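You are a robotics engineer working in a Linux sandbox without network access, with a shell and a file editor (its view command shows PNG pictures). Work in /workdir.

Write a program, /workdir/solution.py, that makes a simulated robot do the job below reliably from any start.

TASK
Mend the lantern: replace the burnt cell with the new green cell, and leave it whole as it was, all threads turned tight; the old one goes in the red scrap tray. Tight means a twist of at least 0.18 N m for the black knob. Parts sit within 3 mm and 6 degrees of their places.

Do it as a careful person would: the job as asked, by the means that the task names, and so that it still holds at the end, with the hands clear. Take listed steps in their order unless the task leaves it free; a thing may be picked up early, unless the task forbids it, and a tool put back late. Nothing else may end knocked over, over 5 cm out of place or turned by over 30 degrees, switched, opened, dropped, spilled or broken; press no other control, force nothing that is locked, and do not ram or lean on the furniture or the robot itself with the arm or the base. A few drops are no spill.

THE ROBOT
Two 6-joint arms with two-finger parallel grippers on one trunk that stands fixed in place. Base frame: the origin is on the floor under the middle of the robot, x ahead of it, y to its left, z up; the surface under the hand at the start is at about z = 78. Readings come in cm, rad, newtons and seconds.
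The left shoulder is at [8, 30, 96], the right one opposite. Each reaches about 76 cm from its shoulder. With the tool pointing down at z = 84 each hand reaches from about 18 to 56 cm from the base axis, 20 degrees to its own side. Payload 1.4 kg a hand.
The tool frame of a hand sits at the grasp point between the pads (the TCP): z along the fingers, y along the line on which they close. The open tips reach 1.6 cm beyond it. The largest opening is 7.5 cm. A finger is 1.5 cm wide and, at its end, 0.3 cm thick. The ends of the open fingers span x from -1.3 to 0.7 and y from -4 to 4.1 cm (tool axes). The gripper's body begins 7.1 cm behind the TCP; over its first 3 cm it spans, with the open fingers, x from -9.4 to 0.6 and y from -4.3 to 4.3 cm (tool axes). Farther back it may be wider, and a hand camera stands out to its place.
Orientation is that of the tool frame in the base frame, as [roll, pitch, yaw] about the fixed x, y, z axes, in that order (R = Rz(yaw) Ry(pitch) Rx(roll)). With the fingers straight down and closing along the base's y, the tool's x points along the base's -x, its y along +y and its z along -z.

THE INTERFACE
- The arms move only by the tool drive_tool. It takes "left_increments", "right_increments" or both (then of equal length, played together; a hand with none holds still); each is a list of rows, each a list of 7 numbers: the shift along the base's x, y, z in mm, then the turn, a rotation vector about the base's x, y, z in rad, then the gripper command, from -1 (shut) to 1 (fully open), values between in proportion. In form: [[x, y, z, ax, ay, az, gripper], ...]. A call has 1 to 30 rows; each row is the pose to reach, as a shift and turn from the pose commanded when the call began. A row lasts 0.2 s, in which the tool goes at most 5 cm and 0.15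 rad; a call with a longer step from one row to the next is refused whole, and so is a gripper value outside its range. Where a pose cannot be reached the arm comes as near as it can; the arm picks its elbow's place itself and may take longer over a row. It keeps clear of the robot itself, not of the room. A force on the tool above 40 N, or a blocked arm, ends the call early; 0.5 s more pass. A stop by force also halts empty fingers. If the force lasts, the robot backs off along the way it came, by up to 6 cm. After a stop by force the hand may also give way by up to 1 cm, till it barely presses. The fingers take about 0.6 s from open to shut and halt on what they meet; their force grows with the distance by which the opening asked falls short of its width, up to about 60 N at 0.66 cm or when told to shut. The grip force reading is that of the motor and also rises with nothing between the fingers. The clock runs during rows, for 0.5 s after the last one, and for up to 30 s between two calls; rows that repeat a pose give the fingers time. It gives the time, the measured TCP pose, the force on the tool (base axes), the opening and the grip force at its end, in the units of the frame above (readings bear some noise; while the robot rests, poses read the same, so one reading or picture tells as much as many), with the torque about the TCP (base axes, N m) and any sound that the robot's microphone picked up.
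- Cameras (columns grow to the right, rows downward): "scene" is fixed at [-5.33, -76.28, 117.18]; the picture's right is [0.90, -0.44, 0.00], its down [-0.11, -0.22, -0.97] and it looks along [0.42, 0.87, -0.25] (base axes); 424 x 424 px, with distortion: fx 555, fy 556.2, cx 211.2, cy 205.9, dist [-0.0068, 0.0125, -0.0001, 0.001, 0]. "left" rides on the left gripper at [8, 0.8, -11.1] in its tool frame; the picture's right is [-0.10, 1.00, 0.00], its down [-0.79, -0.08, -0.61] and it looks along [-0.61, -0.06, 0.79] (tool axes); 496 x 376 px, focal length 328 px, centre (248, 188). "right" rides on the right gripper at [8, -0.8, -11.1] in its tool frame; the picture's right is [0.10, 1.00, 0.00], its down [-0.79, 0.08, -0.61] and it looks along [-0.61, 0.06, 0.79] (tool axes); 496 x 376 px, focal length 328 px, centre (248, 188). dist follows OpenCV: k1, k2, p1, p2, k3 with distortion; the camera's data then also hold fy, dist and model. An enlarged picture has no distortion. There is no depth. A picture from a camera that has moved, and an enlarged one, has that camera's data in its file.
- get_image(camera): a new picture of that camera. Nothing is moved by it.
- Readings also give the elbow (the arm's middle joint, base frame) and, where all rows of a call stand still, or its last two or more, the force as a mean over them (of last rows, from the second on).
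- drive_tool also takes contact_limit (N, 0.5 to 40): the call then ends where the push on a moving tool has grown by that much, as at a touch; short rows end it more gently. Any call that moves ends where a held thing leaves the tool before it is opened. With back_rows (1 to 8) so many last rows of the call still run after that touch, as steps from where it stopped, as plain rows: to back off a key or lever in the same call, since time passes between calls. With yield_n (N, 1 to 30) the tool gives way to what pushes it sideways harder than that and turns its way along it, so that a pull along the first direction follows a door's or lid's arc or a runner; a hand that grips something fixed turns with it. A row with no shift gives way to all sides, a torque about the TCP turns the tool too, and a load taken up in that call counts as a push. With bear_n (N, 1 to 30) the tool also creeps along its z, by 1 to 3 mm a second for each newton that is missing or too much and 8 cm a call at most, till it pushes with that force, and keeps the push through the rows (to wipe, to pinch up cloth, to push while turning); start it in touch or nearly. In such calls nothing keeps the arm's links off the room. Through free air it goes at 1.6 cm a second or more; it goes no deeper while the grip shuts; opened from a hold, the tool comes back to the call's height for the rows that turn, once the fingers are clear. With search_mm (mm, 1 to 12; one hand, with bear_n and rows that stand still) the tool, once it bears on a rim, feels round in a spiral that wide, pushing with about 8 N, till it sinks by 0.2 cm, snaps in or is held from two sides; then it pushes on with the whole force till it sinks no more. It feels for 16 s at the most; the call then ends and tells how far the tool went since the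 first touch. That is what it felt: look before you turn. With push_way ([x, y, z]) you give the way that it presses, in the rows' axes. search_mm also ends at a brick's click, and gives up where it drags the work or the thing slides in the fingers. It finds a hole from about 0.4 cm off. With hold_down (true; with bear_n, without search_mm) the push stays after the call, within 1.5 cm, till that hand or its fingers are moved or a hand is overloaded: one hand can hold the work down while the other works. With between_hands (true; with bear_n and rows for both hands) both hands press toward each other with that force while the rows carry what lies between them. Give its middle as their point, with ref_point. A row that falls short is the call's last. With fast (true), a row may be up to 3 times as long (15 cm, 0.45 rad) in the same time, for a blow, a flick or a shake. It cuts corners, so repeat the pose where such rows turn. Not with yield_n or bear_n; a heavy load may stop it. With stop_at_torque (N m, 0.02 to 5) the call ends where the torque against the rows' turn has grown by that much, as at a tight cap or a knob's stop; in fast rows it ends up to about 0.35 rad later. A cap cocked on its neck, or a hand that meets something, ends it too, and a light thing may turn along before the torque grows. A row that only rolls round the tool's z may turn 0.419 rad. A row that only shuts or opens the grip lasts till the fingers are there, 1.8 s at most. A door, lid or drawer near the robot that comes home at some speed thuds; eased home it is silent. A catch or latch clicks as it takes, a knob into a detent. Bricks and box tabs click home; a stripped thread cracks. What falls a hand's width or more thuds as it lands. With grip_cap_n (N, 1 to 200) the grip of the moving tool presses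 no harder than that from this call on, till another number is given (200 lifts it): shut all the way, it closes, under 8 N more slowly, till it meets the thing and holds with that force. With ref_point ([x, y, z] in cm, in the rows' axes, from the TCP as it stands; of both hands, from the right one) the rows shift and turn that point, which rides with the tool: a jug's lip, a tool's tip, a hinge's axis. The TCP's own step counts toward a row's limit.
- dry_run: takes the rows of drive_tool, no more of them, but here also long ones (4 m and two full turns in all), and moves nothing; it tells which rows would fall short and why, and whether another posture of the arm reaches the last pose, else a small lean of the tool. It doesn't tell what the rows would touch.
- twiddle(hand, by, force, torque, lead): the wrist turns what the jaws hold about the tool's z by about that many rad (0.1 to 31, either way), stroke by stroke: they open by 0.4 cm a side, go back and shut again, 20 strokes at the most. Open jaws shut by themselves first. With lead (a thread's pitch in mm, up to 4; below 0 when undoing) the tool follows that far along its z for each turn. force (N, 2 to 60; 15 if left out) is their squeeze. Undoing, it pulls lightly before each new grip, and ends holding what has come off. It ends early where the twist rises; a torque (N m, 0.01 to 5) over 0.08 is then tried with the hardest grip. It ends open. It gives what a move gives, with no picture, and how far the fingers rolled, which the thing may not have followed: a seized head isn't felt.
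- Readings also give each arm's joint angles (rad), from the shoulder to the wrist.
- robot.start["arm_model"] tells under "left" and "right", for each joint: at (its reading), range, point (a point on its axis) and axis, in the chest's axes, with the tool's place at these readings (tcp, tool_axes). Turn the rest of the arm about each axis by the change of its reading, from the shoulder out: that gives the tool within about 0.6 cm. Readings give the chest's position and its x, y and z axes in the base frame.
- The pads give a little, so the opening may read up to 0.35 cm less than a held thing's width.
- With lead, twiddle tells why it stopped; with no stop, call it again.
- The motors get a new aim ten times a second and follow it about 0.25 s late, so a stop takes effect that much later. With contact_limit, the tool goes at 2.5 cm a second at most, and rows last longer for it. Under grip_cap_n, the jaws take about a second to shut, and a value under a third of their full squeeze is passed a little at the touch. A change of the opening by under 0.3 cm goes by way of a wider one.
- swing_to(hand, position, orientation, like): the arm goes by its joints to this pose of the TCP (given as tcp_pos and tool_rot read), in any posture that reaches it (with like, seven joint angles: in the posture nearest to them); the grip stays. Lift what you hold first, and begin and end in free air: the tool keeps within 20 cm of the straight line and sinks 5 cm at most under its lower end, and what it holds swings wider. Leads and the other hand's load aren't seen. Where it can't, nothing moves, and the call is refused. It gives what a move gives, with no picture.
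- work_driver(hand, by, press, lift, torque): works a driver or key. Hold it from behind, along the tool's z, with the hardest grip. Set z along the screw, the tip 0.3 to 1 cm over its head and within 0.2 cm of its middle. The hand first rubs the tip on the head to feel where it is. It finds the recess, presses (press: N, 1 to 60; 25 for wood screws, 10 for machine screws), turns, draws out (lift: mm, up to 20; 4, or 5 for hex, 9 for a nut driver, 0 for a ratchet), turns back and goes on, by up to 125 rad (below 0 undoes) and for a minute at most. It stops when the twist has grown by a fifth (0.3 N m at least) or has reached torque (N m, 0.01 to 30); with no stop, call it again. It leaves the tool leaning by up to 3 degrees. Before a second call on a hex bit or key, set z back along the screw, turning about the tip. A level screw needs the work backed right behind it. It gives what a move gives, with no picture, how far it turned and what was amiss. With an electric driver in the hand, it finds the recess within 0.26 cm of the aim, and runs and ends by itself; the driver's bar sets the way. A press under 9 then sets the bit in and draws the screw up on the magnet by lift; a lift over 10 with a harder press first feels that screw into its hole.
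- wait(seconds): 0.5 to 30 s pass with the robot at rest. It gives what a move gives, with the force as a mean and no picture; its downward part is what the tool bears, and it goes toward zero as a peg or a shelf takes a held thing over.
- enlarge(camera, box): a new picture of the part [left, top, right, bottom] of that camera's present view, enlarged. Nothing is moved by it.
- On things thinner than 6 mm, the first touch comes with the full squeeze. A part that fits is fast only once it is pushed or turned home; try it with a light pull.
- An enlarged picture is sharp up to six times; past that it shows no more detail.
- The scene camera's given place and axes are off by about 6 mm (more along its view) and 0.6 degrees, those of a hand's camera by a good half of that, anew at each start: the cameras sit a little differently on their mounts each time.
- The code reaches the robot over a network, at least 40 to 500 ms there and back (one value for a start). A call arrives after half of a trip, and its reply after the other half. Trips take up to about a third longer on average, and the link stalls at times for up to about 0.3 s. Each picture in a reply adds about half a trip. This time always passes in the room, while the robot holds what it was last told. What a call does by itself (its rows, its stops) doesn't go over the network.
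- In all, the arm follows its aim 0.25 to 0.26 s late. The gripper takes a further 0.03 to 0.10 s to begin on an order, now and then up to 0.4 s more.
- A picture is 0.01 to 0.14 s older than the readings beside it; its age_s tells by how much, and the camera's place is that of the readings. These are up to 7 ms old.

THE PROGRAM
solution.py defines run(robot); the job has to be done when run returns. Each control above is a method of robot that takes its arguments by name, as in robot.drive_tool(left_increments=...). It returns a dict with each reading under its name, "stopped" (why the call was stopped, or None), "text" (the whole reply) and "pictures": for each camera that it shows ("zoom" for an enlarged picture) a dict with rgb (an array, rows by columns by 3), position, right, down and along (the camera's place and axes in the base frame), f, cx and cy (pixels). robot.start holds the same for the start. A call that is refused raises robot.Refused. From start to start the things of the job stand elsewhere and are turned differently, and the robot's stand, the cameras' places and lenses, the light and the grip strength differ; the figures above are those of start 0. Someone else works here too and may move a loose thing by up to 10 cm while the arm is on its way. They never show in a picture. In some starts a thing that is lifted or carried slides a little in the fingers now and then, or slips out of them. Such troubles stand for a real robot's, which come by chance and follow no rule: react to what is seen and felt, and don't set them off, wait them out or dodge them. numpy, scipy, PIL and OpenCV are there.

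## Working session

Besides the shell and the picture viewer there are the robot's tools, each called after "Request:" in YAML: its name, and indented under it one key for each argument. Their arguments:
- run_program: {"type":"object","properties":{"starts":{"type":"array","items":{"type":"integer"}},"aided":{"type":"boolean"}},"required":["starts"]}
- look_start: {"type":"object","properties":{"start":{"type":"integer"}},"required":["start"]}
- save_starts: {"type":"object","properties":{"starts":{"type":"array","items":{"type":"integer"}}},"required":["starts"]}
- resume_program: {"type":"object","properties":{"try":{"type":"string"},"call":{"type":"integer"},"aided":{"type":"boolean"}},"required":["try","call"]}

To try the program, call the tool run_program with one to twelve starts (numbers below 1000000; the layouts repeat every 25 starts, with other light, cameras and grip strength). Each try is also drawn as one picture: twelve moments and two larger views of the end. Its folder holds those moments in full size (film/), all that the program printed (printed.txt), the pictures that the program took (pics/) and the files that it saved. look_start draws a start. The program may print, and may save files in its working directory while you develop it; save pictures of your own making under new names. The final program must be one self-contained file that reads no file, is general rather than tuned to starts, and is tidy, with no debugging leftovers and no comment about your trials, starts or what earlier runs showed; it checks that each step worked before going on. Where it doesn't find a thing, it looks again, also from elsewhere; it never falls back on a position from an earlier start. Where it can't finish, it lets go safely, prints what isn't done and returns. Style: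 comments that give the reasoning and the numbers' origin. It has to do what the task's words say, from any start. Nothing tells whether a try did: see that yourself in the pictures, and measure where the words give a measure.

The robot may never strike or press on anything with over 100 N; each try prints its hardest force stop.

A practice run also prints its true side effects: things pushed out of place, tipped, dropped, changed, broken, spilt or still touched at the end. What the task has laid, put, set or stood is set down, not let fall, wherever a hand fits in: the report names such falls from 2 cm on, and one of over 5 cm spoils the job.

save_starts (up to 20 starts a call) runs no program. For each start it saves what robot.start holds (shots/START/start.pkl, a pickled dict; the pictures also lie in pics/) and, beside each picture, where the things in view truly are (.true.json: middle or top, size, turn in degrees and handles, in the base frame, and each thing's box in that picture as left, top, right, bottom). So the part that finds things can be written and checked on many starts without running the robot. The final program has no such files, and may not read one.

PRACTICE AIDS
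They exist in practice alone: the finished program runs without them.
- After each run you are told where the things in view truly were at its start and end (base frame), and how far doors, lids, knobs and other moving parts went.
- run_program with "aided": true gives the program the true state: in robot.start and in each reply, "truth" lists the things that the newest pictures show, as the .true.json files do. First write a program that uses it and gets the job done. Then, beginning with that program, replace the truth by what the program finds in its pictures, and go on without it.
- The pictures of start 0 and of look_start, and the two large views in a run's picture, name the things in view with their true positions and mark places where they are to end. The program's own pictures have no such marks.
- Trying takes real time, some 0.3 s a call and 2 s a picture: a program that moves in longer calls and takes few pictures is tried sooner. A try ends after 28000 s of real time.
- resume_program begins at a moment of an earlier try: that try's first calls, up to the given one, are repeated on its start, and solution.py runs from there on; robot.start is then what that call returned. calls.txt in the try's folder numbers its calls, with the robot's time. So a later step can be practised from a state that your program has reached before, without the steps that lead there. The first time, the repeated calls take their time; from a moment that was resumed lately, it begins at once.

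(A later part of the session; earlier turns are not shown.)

View /workdir/m0.png

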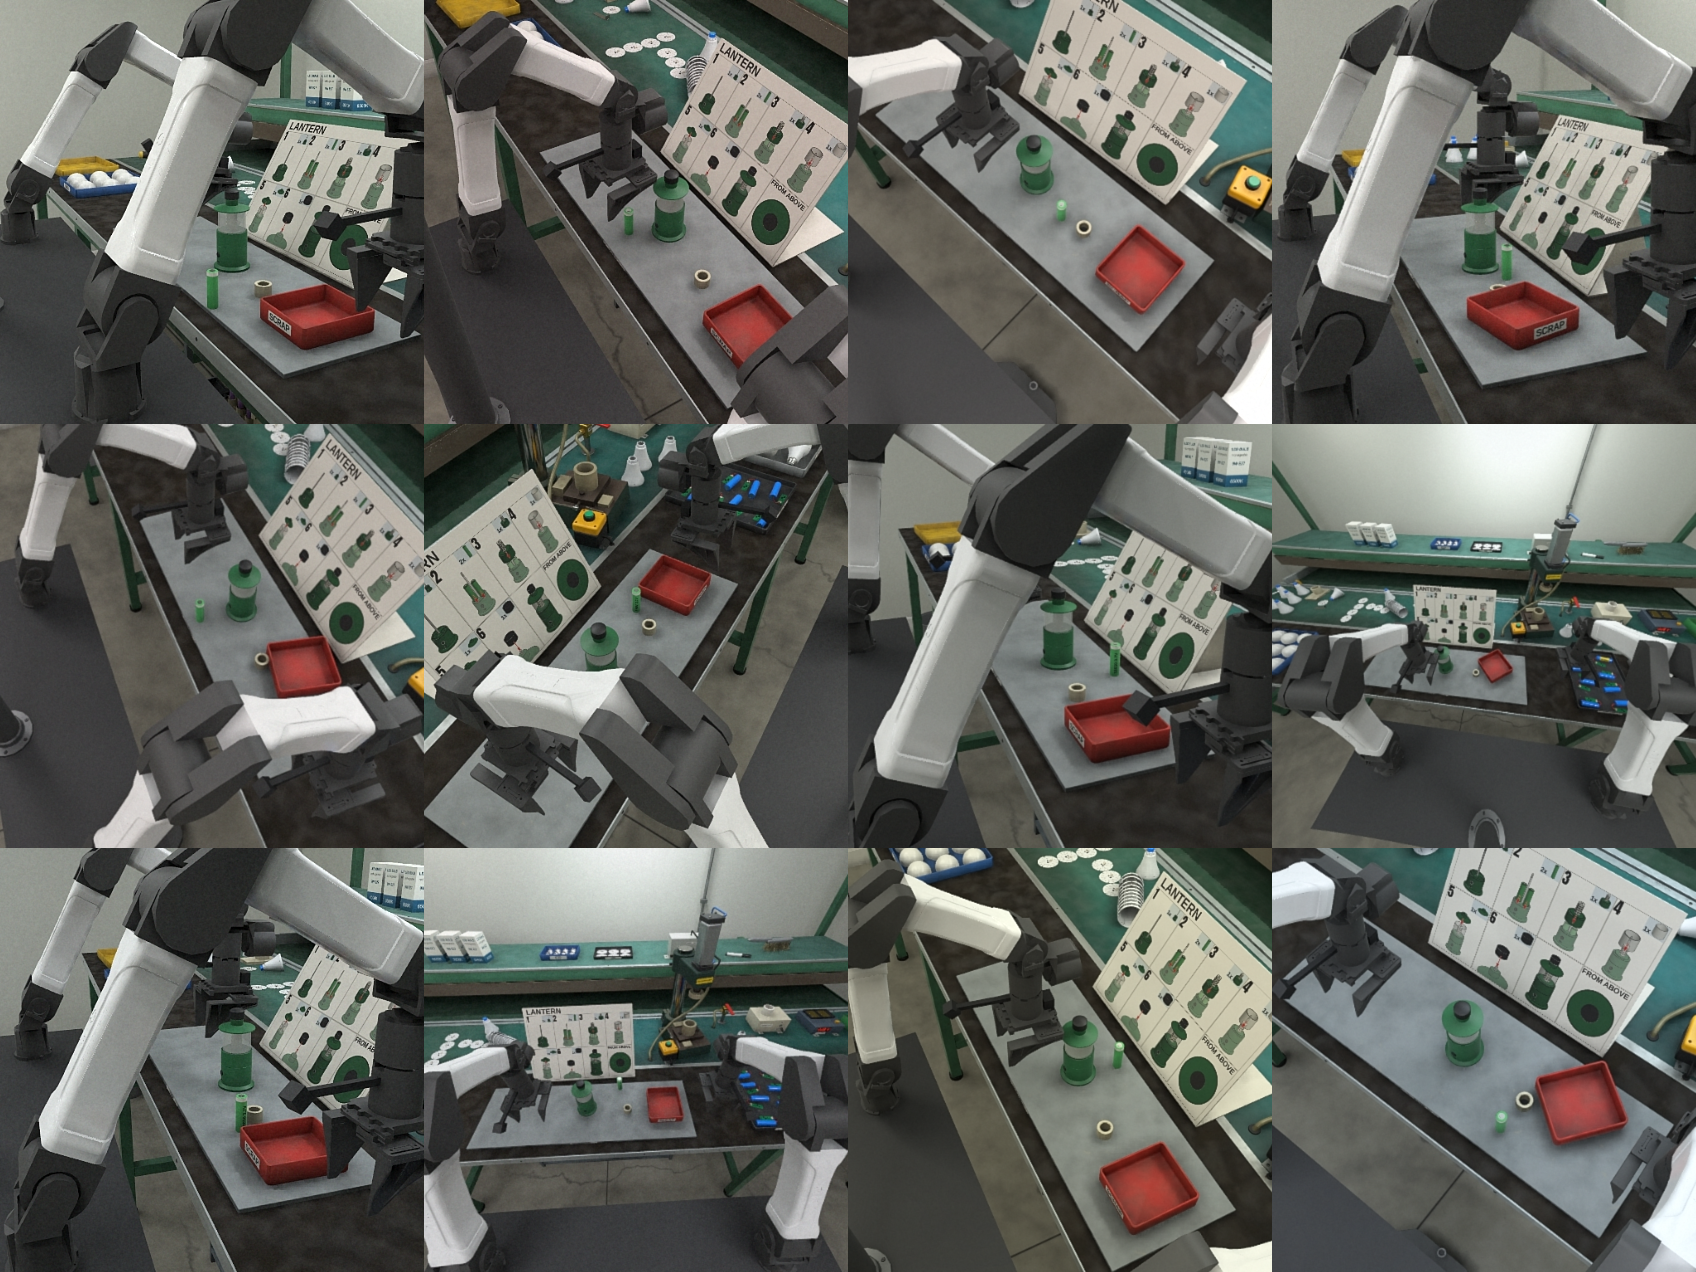

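View /workdir/m1.png

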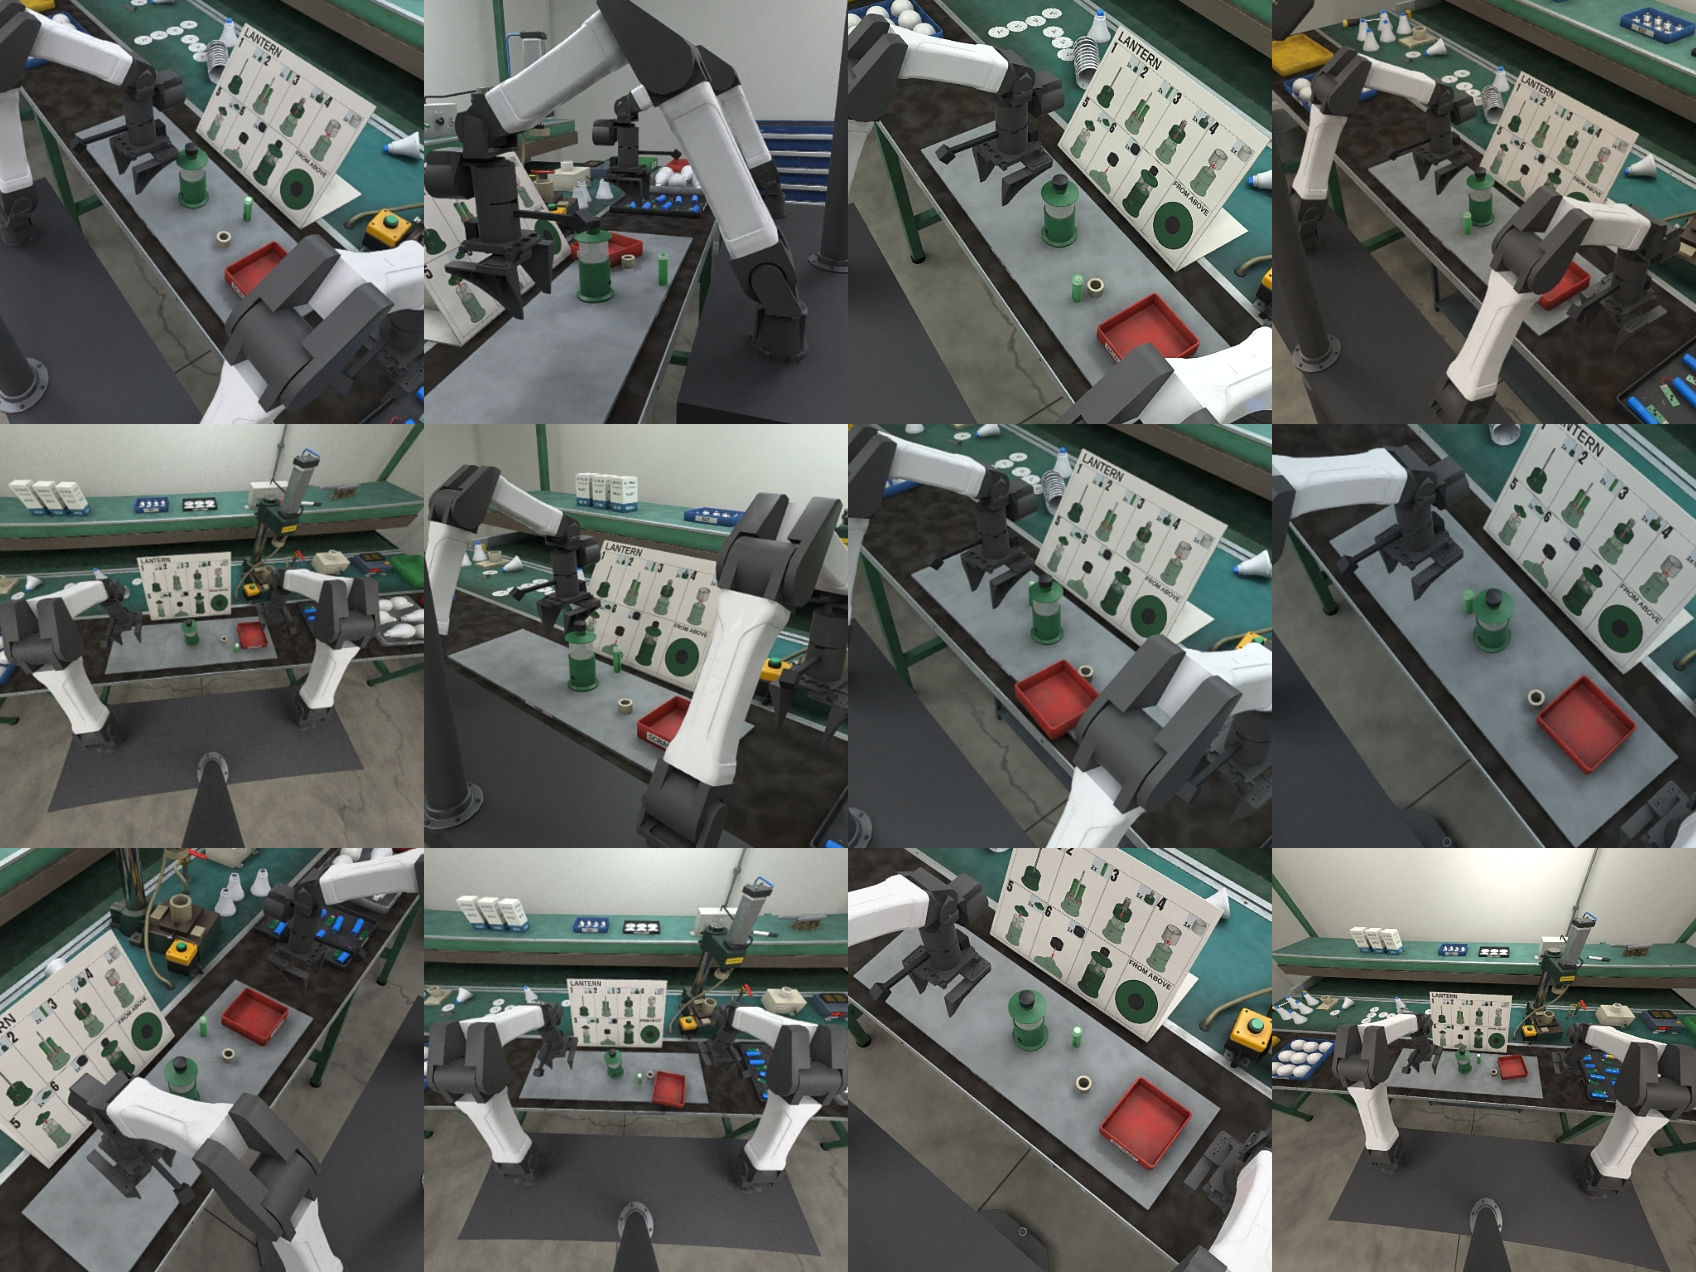

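```bash
cd /workdir; python3 -c "
import cv2,scipy,numpy,PIL;print(cv2.__version__,scipy.__version__,numpy.__version__,PIL.__version__)
try:
    import matplotlib;print(matplotlib.__version__)
except Exception as e: print(e)"
```

```text
4.12.0 1.16.1 2.3.5 12.3.0
No module named 'matplotlib'
```

```bash
cd /workdir; cat > solution.py <<'E'
from PIL import Image
def run(robot):
    for i,b in enumerate([[190,30,300,140],[270,60,380,170],[215,90,325,200],[290,130,400,240],[165,160,260,255],[210,250,280,320]]):
        r=robot.enlarge(camera='scene',box=b)
        print(r['text'])
        p=r['pictures']['zoom']
        print({k:(v if k!='rgb' else v.shape) for k,v in p.items()})
        Image.fromarray(p['rgb']).save(f'z{i}.png')
    r=robot.enlarge(camera='left',box=[100,100,200,200])
    p=r['pictures']['zoom']
    print({k:(v if k!='rgb' else v.shape) for k,v in p.items()})
    print(r.keys())
    print(robot.start.get('truth'))
    print([a for a in dir(robot) if not a.startswith('_')])
E
```

```text
(no output)
```

Request:
run_program:
  starts: [14]
  aided: true

```text
start 14: the program ran to its end; ended at 3 s after 7 calls; force stops 0; side effects: none; picture: runs/004_start14/film.png
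truly, at the start (base frame, cm): green cell middle [42.8, 5.5, 82.0], turned -105.0 degrees; light tower middle [48.5, 20.0, 86.9], turned -90.0 degrees; lantern globe middle [48.5, 20.0, 88.5], turned -90.0 degrees; lantern hat middle [48.5, 20.0, 91.4], turned -90.0 degrees; black knob middle [48.5, 20.0, 93.4], turned -90.0 degrees; lantern body middle [48.5, 20.0, 86.2], turned -90.0 degrees; battery middle [38.8, -43.0, 79.3], turned -4.0 degrees; grey rework board middle [47.5, 20.0, 79.5], turned -90.0 degrees; battery lead middle [47.5, -40.6, 79.0], turned to -0.0 degrees (shut 0.0, open 110.0); battery lead middle [46.9, -41.1, 78.9], turned to 0.0 degrees (shut 0.0, open 110.0); battery lead middle [48.8, -41.6, 79.3], turned to 0.0 degrees (shut 0.0, open 110.0); driver board middle [46.2, -43.2, 78.6], turned to -0.0 degrees (shut 0.0, open 170.0); driver board middle [40.9, -45.0, 78.6], turned to -0.0 degrees (shut 0.0, open 170.0); battery middle [48.7, -45.4, 79.3], turned 174.0 degrees; driver board middle [52.7, -45.2, 78.6], turned to 0.0 degrees (shut 0.0, open 170.0); red scrap tray middle [47.5, -8.5, 80.5], turned -90.0 degrees
truly, at the end (base frame, cm): green cell middle [42.8, 5.5, 82.0], turned -105.0 degrees; light tower middle [48.5, 20.0, 86.9], turned -90.0 degrees; lantern globe middle [48.5, 20.0, 88.5], turned -90.0 degrees; lantern hat middle [48.5, 20.0, 91.4], turned -90.0 degrees; black knob middle [48.5, 20.0, 93.4], turned -90.0 degrees; lantern body middle [48.5, 20.0, 86.2], turned -90.0 degrees; battery middle [38.8, -43.0, 79.3], turned -4.0 degrees; grey rework board middle [47.5, 20.0, 79.5], turned -90.0 degrees; battery lead middle [47.5, -40.6, 79.0], turned to -0.0 degrees (shut 0.0, open 110.0); battery lead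 middle [46.9, -41.1, 78.9], turned to 0.0 degrees (shut 0.0, open 110.0); battery lead middle [48.8, -41.6, 79.3], turned to 0.0 degrees (shut 0.0, open 110.0); driver board middle [46.2, -43.2, 78.6], turned to -0.0 degrees (shut 0.0, open 170.0); driver board middle [40.9, -45.0, 78.6], turned to -0.0 degrees (shut 0.0, open 170.0); battery middle [48.7, -45.4, 79.3], turned 174.0 degrees; driver board middle [52.7, -45.2, 78.6], turned to 0.0 degrees (shut 0.0, open 170.0); red scrap tray middle [47.5, -8.5, 80.5], turned -90.0 degrees
truly, parts that move: battery lead turns from 0 (shut) to 110 (open) degrees: -0 at the start, -0 to -0 on the way, -0 at the end; battery lead turns from 0 (shut) to 110 (open) degrees: 0 at the start, 0 to 0 on the way, 0 at the end; battery lead turns from 0 (shut) to 110 (open) degrees: 0 at the start, 0 to 0 on the way, 0 at the end; driver board turns from 0 (shut) to 170 (open) degrees: -0 at the start, -0 to -0 on the way, -0 at the end; driver board turns from 0 (shut) to 170 (open) degrees: -0 at the start, -0 to -0 on the way, -0 at the end; driver board turns from 0 (shut) to 170 (open) degrees: 0 at the start, 0 to 0 on the way, 0 at the end
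s(['stopped', 'text', '3.76 times; it has an f, cx and cy of its own', 'truth', 'pictures'])
[{'name': 'green cell', 'centre': [42.8, 5.5, 82.0], 'size': [1.8, 1.8, 6.5], 'yaw': -105.0, 'tilt': 0, 'foot_top_z': [78.8, 85.3]}, {'name': 'light tower', 'centre': [48.5, 20.0, 86.9], 'size': [6.0, 6.0, 6.6], 'yaw': -90.0, 'tilt': 0, 'foot_top_z': [83.6, 90.2]}, {'name': 'lantern globe', 'centre': [48.5, 20.0, 88.5], 'size': [5.4, 5.4, 4.2], 'yaw': -90.0, 'tilt': 0, 'foot_top_z': [86.4, 90.6]}, {'name': 'lantern hat', 'centre': [48.5, 20.0, 91.4], 'size': [7.0, 7.0, 2.3], 'yaw': -90.0, 'tilt': 0, 'foot_top_z': [90.3, 92.6]}, {'name': 'black knob', 'centre': [48.5, 20.0, 93.4], 'size': [2.8, 2.8, 1.7], 'yaw': -90.0, 'tilt': 0, 'foot_top_z': [92.6, 94.3]}, {'name': 'lantern body', 'centre': [48.5, 20.0, 86.2], 'size': [7.2, 7.2, 14.8], 'yaw': -90.0, 'tilt': 0, 'foot_top_z': [78.8, 93.6]}, {'name': 'battery', 'centre': [38.8, -43.0, 79.3], 'size': [1.8, 1.8, 6.5], 'yaw': -4.0, 'tilt': 90, 'foot_top_z': [78.4, 80.2]}, {'name': 'grey rework board', 'centre': [47.5, 20.0, 79.5], 'size': [76.0, 24.0, 3.0], 'yaw': -90.0, 'tilt': 0, 'foot_top_z': [78.0, 81.0]}, {'name': 'battery lead', 'centre': [47.5, -40.6, 79.0], 'moves': 'turns', 'axis': [-0.13, 0.14, 0.98], 'pivot': [48.0, -40.5, 79.0], 'now': -0.0, 'shut_open': [0.0, 110.0]}, {'name': 'battery lead', 'centre': [46.9, -41.1, 78.9], 'moves': 'turns', 'axis': [-0.29, -0.01, 0.96], 'pivot': [47.0, -40.7, 78.9], 'now': 0.0, 'shut_open': [0.0, 110.0]}, {'name': 'battery lead', 'centre': [48.8, -41.6, 79.3], 'moves': 'turns', 'axis': [-0.24, 0.11, 0.96], 'pivot': [48.8, -42.1, 79.3], 'now': 0.0, 'shut_open': [0.0, 110.0]}, {'name': 'driver board', 'centre': [46.2, -43.2, 78.6], 'moves': 'turns', 'axis': [-0.32, -0.94, -0.11], 'pivot': [46.7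, -41.6, 78.8], 'now': -0.0, 'shut_open': [0.0, 170.0]}, {'name': 'driver board', 'centre': [40.9, -45.0, 78.6], 'moves': 'turns', 'axis': [0.28, 0.95, -0.11], 'pivot': [40.7, -46.6, 78.8], 'now': -0.0, 'shut_open': [0.0, 170.0]}, {'name': 'battery', 'centre': [48.7, -45.4, 79.3], 'size': [1.8, 1.8, 6.5], 'yaw': 174.0, 'tilt': 90, 'foot_top_z': [78.4, 80.2]}, {'name': 'driver board', 'centre': [52.7, -45.2, 78.6], 'moves': 'turns', 'axis': [-0.27, 0.96, -0.11], 'pivot': [53.1, -46.8, 78.8], 'now': 0.0, 'shut_open': [0.0, 170.0]}, {'name': 'red scrap tray', 'centre': [47.5, -8.5, 80.5], 'size': [12.0, 13.0, 3.5], 'yaw': -90.0, 'tilt': 0, 'foot_top_z': [78.8, 82.3]}]
['Refused', 'start']
```

```bash
cd /workdir; ls runs/004_start14 runs/004_start14/*; head -c 2500 runs/004_start14/printed.txt; cat > mont.py <<'E'
import sys
from PIL import Image, ImageDraw
def mont(files,out,cols=3,scale=1.0,label=True):
    ims=[Image.open(f).convert('RGB') if isinstance(f,str) else Image.fromarray(f) for f in files]
    ims=[i.resize((int(i.width*scale),int(i.height*scale)),Image.LANCZOS) for i in ims]
    w=max(i.width for i in ims);h=max(i.height for i in ims)
    rows=(len(ims)+cols-1)//cols
    W=Image.new('RGB',(w*cols,h*rows))
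    d=ImageDraw.Draw(W)
    for j,im in enumerate(ims):
        W.paste(im,(w*(j%cols),h*(j//cols)))
        if label and isinstance(files[j],str): d.text((w*(j%cols)+3,h*(j//cols)+2),'/'.join(files[j].split('/')[-3:])[-40:],fill=(255,255,0))
    W.save(out)
if __name__=='__main__':
    mont(sys.argv[4:],sys.argv[1],int(sys.argv[2]),float(sys.argv[3]))
E
python3 mont.py m.png 3 1.2 runs/004_start14/z*.png
```

```text
runs/004_start14/calls.txt
runs/004_start14/film.png
runs/004_start14/printed.txt
runs/004_start14/solution.py
runs/004_start14/z0.png
runs/004_start14/z1.png
runs/004_start14/z2.png
runs/004_start14/z3.png
runs/004_start14/z4.png
runs/004_start14/z5.png

runs/004_start14:
calls.txt
film
film.png
pics
printed.txt
solution.py
z0.png
z1.png
z2.png
z3.png
z4.png
z5.png

runs/004_start14/film:
00_0s.png
01_0s.png
02_0s.png
03_0s.png
04_0s.png
05_0s.png
06_3s.png
07_3s.png
08_3s.png
09_3s.png
10_3s.png
11_3s.png

runs/004_start14/pics:
000_left.json
000_left.png
000_right.json
000_right.png
000_scene.json
000_scene.png
001_zoom.json
001_zoom.png
002_zoom.json
002_zoom.png
003_zoom.json
003_zoom.png
004_zoom.json
004_zoom.png
005_zoom.json
005_zoom.png
006_zoom.json
006_zoom.png
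007_zoom.json
007_zoom.png
3.85 times; it has an f, cx and cy of its own
{'position': array([  7.35, -40.76, 167.99]), 'right': array([ 0.839 , -0.5442,  0.    ]), 'down': array([-0.4027, -0.6209, -0.6725]), 'along': array([ 0.366 ,  0.5642, -0.7401]), 'f': 2205.5, 'cx': 82.0, 'cy': 676.8, 'age_s': 0.096, 'rgb': (424, 424, 3)}
3.86 times; it has an f, cx and cy of its own
{'position': array([  7.35, -40.76, 167.99]), 'right': array([ 0.839 , -0.5442,  0.    ]), 'down': array([-0.4027, -0.6209, -0.6725]), 'along': array([ 0.366 ,  0.5642, -0.7401]), 'f': 2207.2, 'cx': -226.6, 'cy': 561.6, 'age_s': 0.077, 'rgb': (424, 424, 3)}
3.86 times; it has an f, cx and cy of its own
{'position': array([  7.35, -40.76, 167.99]), 'right': array([ 0.839 , -0.5442,  0.    ]), 'down': array([-0.4027, -0.6209, -0.6725]), 'along': array([ 0.366 ,  0.5642, -0.7401]), 'f': 2207.2, 'cx': -14.8, 'cy': 446.3, 'age_s': 0.038, 'rgb': (424, 424, 3)}
3.86 times; it has an f, cx and cy of its own
{'position': array([  7.35, -40.76, 167.99]), 'right': array([ 0.839 , -0.5442,  0.    ]), 'down': array([-0.4027, -0.6209, -0.6725]), 'along': array([ 0.366 ,  0.5642, -0.7401]), 'f': 2207.2, 'cx': -304.0, 'cy': 292.3, 'age_s': 0.059, 'rgb': (424, 424, 3)}
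4.46 times; it has an f, cx and cy of its own
{'position': array([  7.35, -40.76, 167.99]), 'right': array([ 0.839 , -0.5442,  0.    ]), 'down': array([-0.4027, -0.6209, -0.6725]), 'along': array([ 0.366 ,  0.5642, -0.7401]), 'f': 2553.6, 'cx': 206.2, 'cy': 204.9, 'age_s': 0.06, 'rgb': (424, 424, 3)}
6.06 times; it has an f, cx and cy of its own
{'position': array([  7.35, -40.76, 167.99]), 'right': array([ 0.839 , -0.5442,  0.    ]), 'down': array([-0.4027, -0.6209, -0.6725]), 'along': array([ 0.366 ,  0.5642, -0.7401]), 'f': 3466.2, 'cx': 7.5, 'cy': -266.1, 'age_s': 0.051, 'rgb': (424, 424, 3)}
{'position': array([31.73, 30.86, 99.45]), 'right': array([ 0.1076,  0.9942, -0.01  ]), 'down': array([ 0.7808, -0.0783,  0.6199]), 'along': array([ 0.6156, -0.0745, -0.7846]), 'f': 1233.8, 'cx': 616.5, 'cy': 330.9, 'age_s': 0.05, 'rgb': (376, 496, 3)}
dict_keys(['stopped', 'text', '3.76 times; it has an f, cx and cy of its own', 'truth', 'pictures'])
[{'name': 'green cell', 'centre': [42.8, 5.5, 82.0], 'size': [1.8, 1.8, 6.5], 'yaw': -105.0, 'tilt': 0, 'foot_top_z': [78.8, 85.3]}, {'name': 'light tower', 'centre': [48.5, 20.0, 86.9], 'size': [6.0, 6.0, 6.6], 'yaw': -90.0, 'tilt': 0, 'foot_top_z': [83.6, 90.2]}, {'name': 'lantern globe', 'centre': [48.5, 20.0, 88.5], 'size':
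```

View /workdir/m.png

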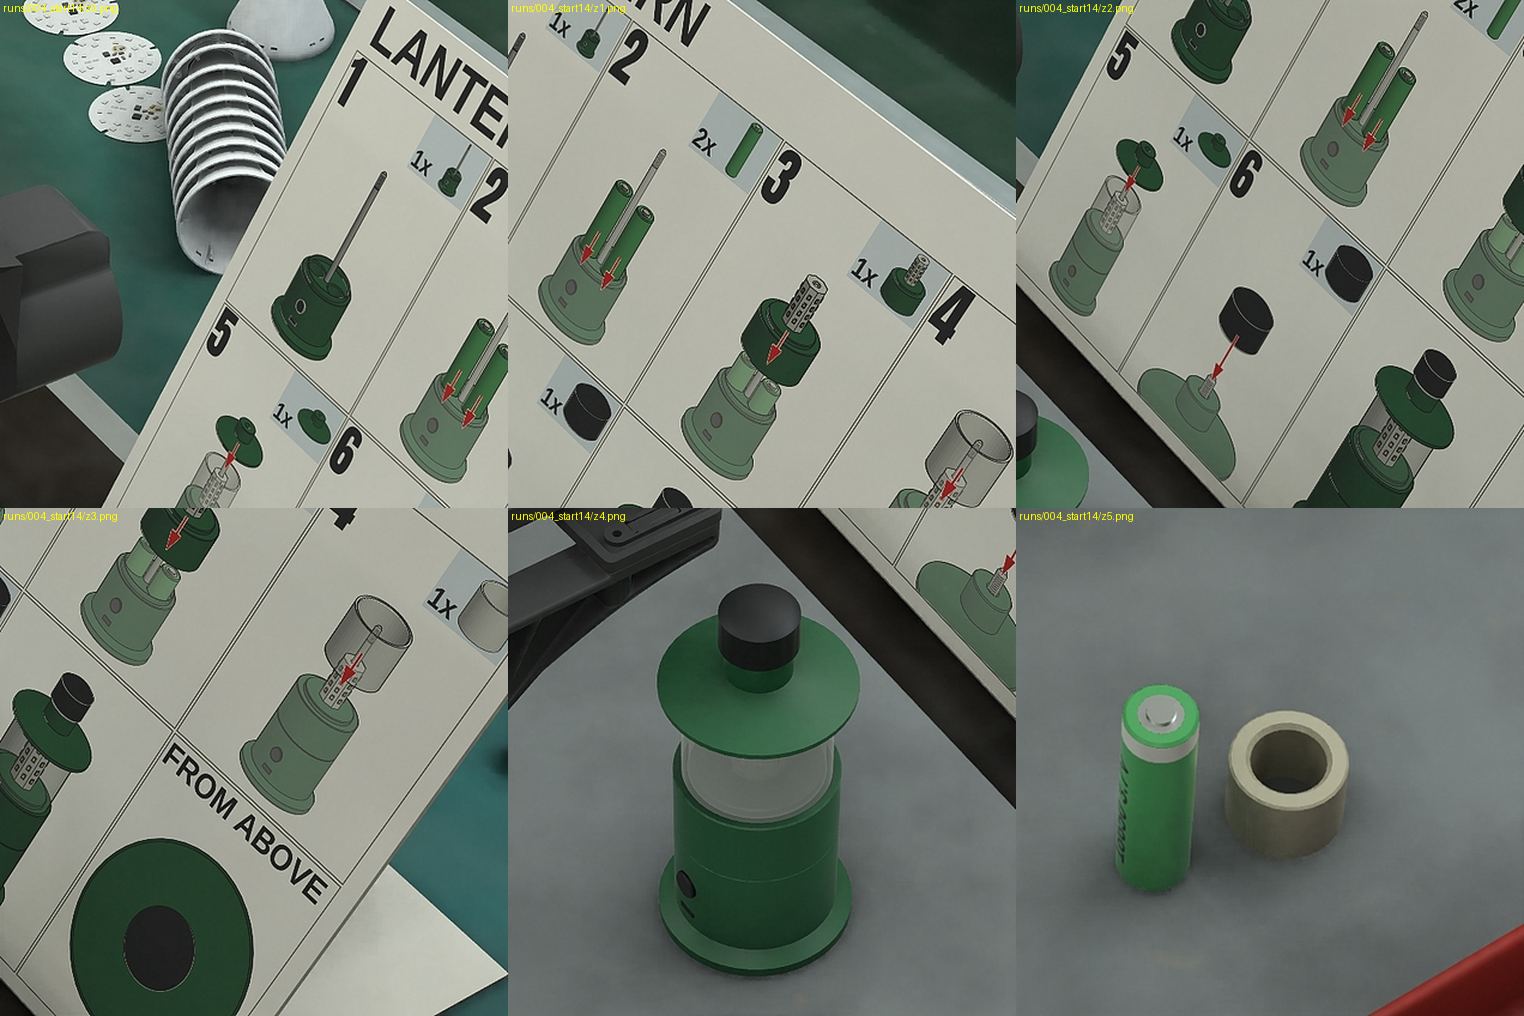

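```bash
cd /workdir; python3 - <<'E'
import json
for i in [11,13,16,20]:
  for c in ['scene','left','right']:
    for t in json.load(open(f'shots/{i}/pics/000_{c}.true.json'))['things']:
        if t['name'] in('lantern leaflet','lantern body','battery tray','green press button','thin nylon block','empty housing','press ram') and c=='scene': print(i,{k:v for k,v in t.items() if k!='box'})
E
cat > kin.py <<'E'
import numpy as np,pickle
from scipy.spatial.transform import Rotation as Rot
from scipy.optimize import least_squares
class Kin:
    def __init__(s,m,chest=(0,0,96.0)):
        s.at=np.array(m['at']);s.rng=np.array(m['range']);s.pt=np.array(m['point'])+chest;s.ax=np.array(m['axis'])
        s.tcp=np.array(m['tcp'])+chest;s.R=np.array(m['tool_axes']).T
        u,_,v=np.linalg.svd(s.R);s.R=u@v
        s.J=[0,1,3,4,5,6]
    def fk(s,q,full=False):
        R=np.eye(3);t=np.zeros(3);pts=[];axs=[]
        for j in s.J:
            a=s.ax[j]/np.linalg.norm(s.ax[j])
            pts.append(R@s.pt[j]+t);axs.append(R@a)
            Rj=Rot.from_rotvec(a*(q[j]-s.at[j])).as_matrix()
            t=t+R@(s.pt[j]-Rj@s.pt[j]);R=R@Rj
        if full: return R@s.tcp+t,R@s.R,np.array(pts),np.array(axs)
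        return R@s.tcp+t,R@s.R
    def ik(s,p,R,q0=None):
        q=np.array(s.at if q0 is None else q0,float)
        def f(x):
            q[s.J]=x;pp,RR=s.fk(q)
            return np.r_[pp-p,20*Rot.from_matrix(RR@R.T).as_rotvec()]
        r=least_squares(f,np.clip(q[s.J],s.rng[s.J,0]+1e-3,s.rng[s.J,1]-1e-3),bounds=(s.rng[s.J,0],s.rng[s.J,1]))
        q[s.J]=r.x
        return q,np.linalg.norm(r.fun)
DOWN=np.array([[-1,0,0],[0,1,0],[0,0,-1.]])
def ori(yaw=0,lean=0):
    # yaw: heading of the hand's forward; lean: fingers tip forward by so much
    return Rot.from_euler('z',yaw,degrees=True).as_matrix()@Rot.from_euler('y',-lean,degrees=True).as_matrix()@DOWN
if __name__=='__main__':
    np.set_printoptions(precision=2,suppress=True,linewidth=150)
    s=pickle.load(open('shots/0/start.pkl','rb'))
    K={h:Kin(s['arm_model'][h]) for h in('left','right')}
    for h in K:
      for xy in [(38.5,10),(38.5,20),(43.5,5),(43.5,25),(48.5,5),(48.5,20)]:
        print(h,xy,end=': ')
        for z in [85,94,98,102,106]:
            q,e=K[h].ik(np.array([*xy,z]),ori());print(z,round(e,1),round(q[4],2),end=' | ')
        print()
E
python3 kin.py
```

```text
11 {'name': 'lantern body', 'centre': [48.5, 10.0, 86.2], 'size': [7.2, 7.2, 14.8], 'yaw': -90.0, 'tilt': 0, 'foot_top_z': [78.8, 93.6]}
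11 {'name': 'battery tray', 'centre': [51.5, -60.0, 79.1], 'size': [24.0, 30.0, 2.2], 'yaw': -90.0, 'tilt': 0, 'foot_top_z': [78.0, 80.2]}
11 {'name': 'lantern leaflet', 'centre': [72.5, 10.0, 91.3], 'size': [42.0, 19.3, 26.5], 'yaw': -90.0, 'tilt': 0, 'foot_top_z': [78.0, 104.6]}
13 {'name': 'lantern body', 'centre': [38.5, 10.0, 86.2], 'size': [7.2, 7.2, 14.8], 'yaw': -90.0, 'tilt': 0, 'foot_top_z': [78.8, 93.6]}
13 {'name': 'green press button', 'centre': [64.6, -24.1, 85.7], 'moves': 'slides', 'axis': [0.0, 0.0, -1.0], 'now': -0.0, 'shut_open': [0.0, 0.5]}
13 {'name': 'thin nylon block', 'centre': [65.5, -32.8, 84.0], 'size': [4.0, 3.0, 1.1], 'yaw': -78.0, 'tilt': 0, 'foot_top_z': [83.5, 84.6]}
13 {'name': 'lantern leaflet', 'centre': [62.5, 10.0, 91.3], 'size': [42.0, 19.3, 26.5], 'yaw': -90.0, 'tilt': 0, 'foot_top_z': [78.0, 104.6]}
13 {'name': 'battery tray', 'centre': [41.5, -60.0, 79.1], 'size': [24.0, 30.0, 2.2], 'yaw': -90.0, 'tilt': 0, 'foot_top_z': [78.0, 80.2]}
16 {'name': 'lantern body', 'centre': [43.5, 5.0, 86.2], 'size': [7.2, 7.2, 14.8], 'yaw': -90.0, 'tilt': 0, 'foot_top_z': [78.8, 93.6]}
16 {'name': 'thin nylon block', 'centre': [70.5, -37.8, 84.0], 'size': [4.0, 3.0, 1.1], 'yaw': -78.0, 'tilt': 0, 'foot_top_z': [83.5, 84.6]}
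16 {'name': 'lantern leaflet', 'centre': [67.5, 5.0, 91.3], 'size': [42.0, 19.3, 26.5], 'yaw': -90.0, 'tilt': 0, 'foot_top_z': [78.0, 104.6]}
16 {'name': 'battery tray', 'centre': [46.5, -65.0, 79.1], 'size': [24.0, 30.0, 2.2], 'yaw': -90.0, 'tilt': 0, 'foot_top_z': [78.0, 80.2]}
16 {'name': 'empty housing', 'centre': [78.5, 44.8, 81.2], 'size': [6.7, 6.7, 7.2], 'yaw': -35.0, 'tilt': 89, 'foot_top_z': [77.0, 85.3]}
16 {'name': 'press ram', 'centre': [77.6, -39.6, 107.9], 'moves': 'slides', 'axis': [0.0, 0.0, -1.0], 'now': 0.0, 'shut_open': [0.0, 10.5]}
20 {'name': 'lantern body', 'centre': [48.5, 10.0, 86.2], 'size': [7.2, 7.2, 14.8], 'yaw': -90.0, 'tilt': 0, 'foot_top_z': [78.8, 93.6]}
20 {'name': 'lantern leaflet', 'centre': [71.2, 17.7, 91.3], 'size': [42.0, 19.3, 26.5], 'yaw': -91.0, 'tilt': 0, 'foot_top_z': [78.0, 104.6]}
20 {'name': 'battery tray', 'centre': [51.5, -60.0, 79.1], 'size': [24.0, 30.0, 2.2], 'yaw': -90.0, 'tilt': 0, 'foot_top_z': [78.0, 80.2]}
left (38.5, 10): 85 0.0 1.01 | 94 0.0 1.34 | 98 0.0 1.51 | 102 1.6 1.54 | 106 3.7 1.54 | 
left (38.5, 20): 85 0.0 0.93 | 94 0.0 1.25 | 98 0.0 1.41 | 102 0.6 1.54 | 106 2.8 1.54 | 
left (43.5, 5): 85 0.0 1.25 | 94 0.8 1.54 | 98 2.3 1.54 | 102 4.0 1.54 | 106 5.8 1.54 | 
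left (43.5, 25): 85 0.0 1.02 | 94 0.0 1.34 | 98 0.0 1.51 | 102 1.7 1.54 | 106 3.8 1.54 | 
left (48.5, 5): 85 0.8 1.54 | 94 3.0 1.54 | 98 4.3 1.54 | 102 5.8 1.54 | 106 7.5 1.54 | 
left (48.5, 20): 85 0.0 1.21 | 94 0.4 1.54 | 98 2.0 1.54 | 102 3.7 1.54 | 106 5.5 1.54 | 
right (38.5, 10): 85 1.6 1.52 | 94 3.6 1.54 | 98 4.9 1.54 | 102 6.3 1.54 | 106 7.9 1.54 | 
right (38.5, 20): 85 6.4 1.32 | 94 8.1 1.41 | 98 9.2 1.44 | 102 10.4 1.46 | 106 11.7 1.47 | 
right (43.5, 5): 85 1.7 1.52 | 94 3.8 1.54 | 98 5.0 1.54 | 102 6.5 1.54 | 106 8.0 1.54 | 
right (43.5, 25): 85 10.7 1.13 | 94 12.3 1.21 | 98 13.2 1.24 | 102 14.3 1.26 | 106 15.5 1.27 | 
right (48.5, 5): 85 4.1 1.42 | 94 6.0 1.51 | 98 7.2 1.54 | 102 8.5 1.54 | 106 9.9 1.54 | 
right (48.5, 20): 85 10.3 1.15 | 94 11.9 1.23 | 98 12.9 1.26 | 102 14.0 1.28 | 106 15.3 1.29 | 
```

```bash
cd /workdir; cat > solution.py <<'E'
import numpy as np, time, pickle
from scipy.spatial.transform import Rotation as Rot
np.set_printoptions(precision=3,suppress=True,linewidth=170)
DOWN=np.array([[-1,0,0],[0,1,0],[0,0,-1.]])
def ori(yaw=0,lean=0):
    return Rot.from_euler('z',yaw,degrees=True).as_matrix()@Rot.from_euler('y',-lean,degrees=True).as_matrix()@DOWN
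class A:
    def __init__(s,robot):
        s.r=robot;s.last=robot.start;s.log=[]
        s.cp,s.cR=s.pose()
    def pose(s):
        return np.array(s.last['left_tcp_pos']),Rot.from_euler('xyz',s.last['left_tool_rot']).as_matrix()
    def move(s,p,R,g=1,n=None,hold=0,**kw):
        d=p-s.cp;w=Rot.from_matrix(R@s.cR.T).as_rotvec()
        n=n or max(1,int(np.ceil(max(np.linalg.norm(d)/2,np.linalg.norm(w)/.1))))
        rows=[[*(d*10*k/n),*(w*k/n),g] for k in range(1,n+1)];rows+=[rows[-1]]*hold
        t=time.time()
        s.last=s.r.drive_tool(left_increments=[[float(x) for x in r] for r in rows],**kw)
        s.cp,s.cR=p,R
        mp,mR=s.pose()
        print('t',s.last['t'],'cmd',p,'err',mp-p,np.degrees(Rot.from_matrix(mR@R.T).as_rotvec()),'q',s.last['left_joint angles'],'F',s.last['left_wrist_force'],s.last['left_ft_torque'],s.last['stopped'],list(s.last['pictures']),round(time.time()-t,1))
        s.log.append((p,R,{k:v for k,v in s.last.items() if k!='pictures'}))
def run(robot):
    a=A(robot)
    L=np.array([43.5,15,0])
    a.move(a.cp+[-3,0,10],ori(-10,20))
    print(a.last['text'])
    R=ori(-22,30)
    P=L+[-3,1.2,98]
    a.move(P,R)
    for c in ('left','scene'):
        r=robot.get_image(camera=c)
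    print(r['text'])
    for ax in range(3):
        e=np.eye(3)[ax]
        for d in [.2,.4,.6,.8,1.2,1.0,.8,.6,.4,.2,0]:
            a.move(P+e*d,R)
    t=time.time();r=robot.wait(seconds=2);print(r['text'],time.time()-t)
    a.move(L+[-6,2.4,91],R)
    t=time.time();robot.get_image(camera='left');print(time.time()-t)
    robot.enlarge(camera='left',box=[100,50,400,277])
    print(robot.dry_run(left_increments=[[0,0,100,0,0,0,1],[300,0,100,0,0,0,1]])['text'])
    pickle.dump(a.log,open('log.pkl','wb'))
E
```

```text
(no output)
```

Request:
run_program:
  starts: [0]

```text
start 0: the program ran to its end; ended at 35 s after 42 calls; force stops 0; side effects: none; picture: runs/005_start0/film.png
truly, at the start (base frame, cm): green cell middle [31.6, -0.4, 82.0], turned 160.0 degrees; light tower middle [43.5, 15.0, 86.9], turned -90.0 degrees; lantern globe middle [43.5, 15.0, 88.5], turned -90.0 degrees; lantern hat middle [43.5, 15.0, 91.4], turned -90.0 degrees; black knob middle [43.5, 15.0, 93.4], turned -90.0 degrees; red scrap tray top [42.5, -13.5, 79.2], turned -90.0 degrees; lantern body middle [43.5, 15.0, 86.2], turned -90.0 degrees; grey rework board middle [42.5, 15.0, 79.5], turned -90.0 degrees; battery lead middle [42.5, -45.6, 79.0], turned to -0.0 degrees (shut 0.0, open 110.0); battery lead middle [43.4, -45.8, 79.1], turned to 0.0 degrees (shut 0.0, open 110.0); red scrap tray middle [42.5, -13.5, 80.5], turned -90.0 degrees; battery lead middle [41.9, -46.1, 78.9], turned to 0.0 degrees (shut 0.0, open 110.0); battery lead middle [43.8, -46.6, 79.3], turned to 0.0 degrees (shut 0.0, open 110.0); driver board middle [41.2, -48.2, 78.6], turned to -0.0 degrees (shut 0.0, open 170.0); battery middle [43.7, -50.4, 79.3], turned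 174.0 degrees; battery middle [50.1, -48.0, 79.3], turned 3.0 degrees
truly, at the end (base frame, cm): green cell middle [31.6, -0.4, 82.0], turned 160.0 degrees; light tower middle [43.5, 15.0, 86.9], turned -90.0 degrees; lantern globe middle [43.5, 15.0, 88.5], turned -90.0 degrees; lantern hat middle [43.5, 15.0, 91.4], turned -90.0 degrees; black knob middle [43.5, 15.0, 93.4], turned -90.0 degrees; red scrap tray top [42.5, -13.5, 79.2], turned -90.0 degrees; lantern body middle [43.5, 15.0, 86.2], turned -90.0 degrees; grey rework board middle [42.5, 15.0, 79.5], turned -90.0 degrees; battery lead middle [42.5, -45.6, 79.0], turned to -0.0 degrees (shut 0.0, open 110.0); battery lead middle [43.4, -45.8, 79.1], turned to 0.0 degrees (shut 0.0, open 110.0); red scrap tray middle [42.5, -13.5, 80.5], turned -90.0 degrees; battery lead middle [41.9, -46.1, 78.9], turned to 0.0 degrees (shut 0.0, open 110.0); battery lead middle [43.8, -46.6, 79.3], turned to 0.0 degrees (shut 0.0, open 110.0); driver board middle [41.2, -48.2, 78.6], turned to -0.0 degrees (shut 0.0, open 170.0); battery middle [43.7, -50.4, 79.3], turned 174.0 degrees; battery middle [50.1, -48.0, 79.3], turned 3.0 degrees
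truly, parts that move: battery lead turns from 0 (shut) to 110 (open) degrees: -0 at the start, -0 to -0 on the way, -0 at the end; battery lead turns from 0 (shut) to 110 (open) degrees: 0 at the start, 0 to 0 on the way, 0 at the end; battery lead turns from 0 (shut) to 110 (open) degrees: 0 at the start, 0 to 0 on the way, 0 at the end; battery lead turns from 0 (shut) to 110 (open) degrees: 0 at the start, 0 to 0 on the way, 0 at the end; driver board turns from 0 (shut) to 170 (open) degrees: -0 at the start, -0 to -0 on the way, -0 at the end; driver board turns from 0 (shut) to 170 (open) degrees: -0 at the start, -0 to -0 on the way, -0 at the end; driver board turns from 0 (shut) to 170 (open) degrees: 0 at the start, 0 to 0 on the way, 0 at the end
5, 1.5, -2.2] [-0.03, -0.04, -0.05] None [] 1.6
t 25.6 cmd [40.5 16.2 99.2] err [-0.03  0.11 -0.7 ] [-0.023  0.418 -0.31 ] q [0.375, 0.07, 0.0, 1.772, 0.784, 1.56, -0.012] F [-1.1, 1.2, -3.5] [-0.02, -0.04, -0.09] None [] 1.2
t 26.4 cmd [40.5 16.2 99. ] err [-0.11  0.13 -0.52] [ 0.063  0.63  -0.309] q [0.375, 0.07, 0.0, 1.772, 0.787, 1.56, -0.01] F [-1.6, 2.0, -2.2] [-0.02, -0.02, -0.08] None [] 1.1
t 27.2 cmd [40.5 16.2 98.8] err [-0.1   0.13 -0.3 ] [ 0.063  0.63  -0.309] q [0.375, 0.07, 0.0, 1.772, 0.787, 1.56, -0.012] F [0.2, 0.5, -0.5] [0.01, 0.01, -0.04] None [] 1.9
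t 28.0 cmd [40.5 16.2 98.6] err [-0.11  0.13 -0.11] [ 0.063  0.63  -0.309] q [0.375, 0.07, 0.0, 1.772, 0.787, 1.56, -0.012] F [1.7, 0.7, 0.7] [-0.02, 0.04, -0.04] None [] 1.3
t 28.7 cmd [40.5 16.2 98.4] err [-0.03  0.07  0.09] [-0.045  0.364 -0.31 ] q [0.375, 0.07, 0.0, 1.773, 0.782, 1.56, -0.012] F [1.5, -0.4, 1.6] [0.01, 0.08, -0.06] None [] 1.2
t 29.5 cmd [40.5 16.2 98.2] err [0.13 0.03 0.33] [-0.174  0.046 -0.31 ] q [0.375, 0.07, 0.0, 1.773, 0.775, 1.56, -0.01] F [2.0, 0.4, 1.9] [0.0, 0.08, -0.05] None [] 0.9
t 30.3 cmd [40.5 16.2 98. ] err [0.06 0.06 0.25] [-0.109  0.205 -0.31 ] q [0.375, 0.07, 0.0, 1.784, 0.768, 1.56, -0.01] F [2.6, -0.6, 1.2] [0.01, 0.07, -0.05] None [] 0.9
t: 32.9
left_tcp_pos: [40.6, 16.23, 98.22]
left_tool_rot: [-3.138, 0.523, 2.754]
left_wrist_force: [2.2, -0.6, 2.4]
left_mean force: [2.16, -0.45, 1.93]
left_ft_torque: [-0.03, 0.09, -0.03]
left_finger_gap: 7.49
left_grip_force: 0.0
left_joint angles: [0.375, 0.07, 0.0, 1.785, 0.764, 1.56, -0.01]
left_elbow: [9.6, 28.6, 122.28]
right_tcp_pos: [39.67, -30.09, 88.36]
right_tool_rot: [-3.13, 0.004, -3.126]
right_wrist_force: [-0.9, -0.6, -0.1]
right_mean force: [0.02, 0.12, -0.11]
right_ft_torque: [0.02, 0.0, 0.01]
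right_finger_gap: 7.49
right_grip_force: 0.0
right_joint angles: [0.005, 0.464, 0.0, 1.635, 1.038, 1.583, -0.01]
right_elbow: [19.79, -29.9, 119.6]
chest position: [-0.0, -0.01, 96.02]
chest axes: [[1.0, 0.0, 0.0], [0.0, 1.0, 0.0], [0.0, 0.0, 1.0]] 2.4208016395568848
t 34.3 cmd [37.5 17.4 91. ] err [-0.66  0.11 -0.58] [ 0.766  2.633 -0.361] q [0.382, 0.017, 0.0, 2.143, 0.506, 1.564, -0.005] F [4.0, -0.3, -0.5] [-0.02, 0.06, -0.06] None [] 2.7
1.2802646160125732
left hand would fall short: row 2 (row 2: the arm can't take that pose from this posture; short by 9.4 cm and 0.0 rad; no clear posture reaches the last pose from here; it does with the tool turned by [-0.192, -0.489, 0.0] rad about the base axes)
```

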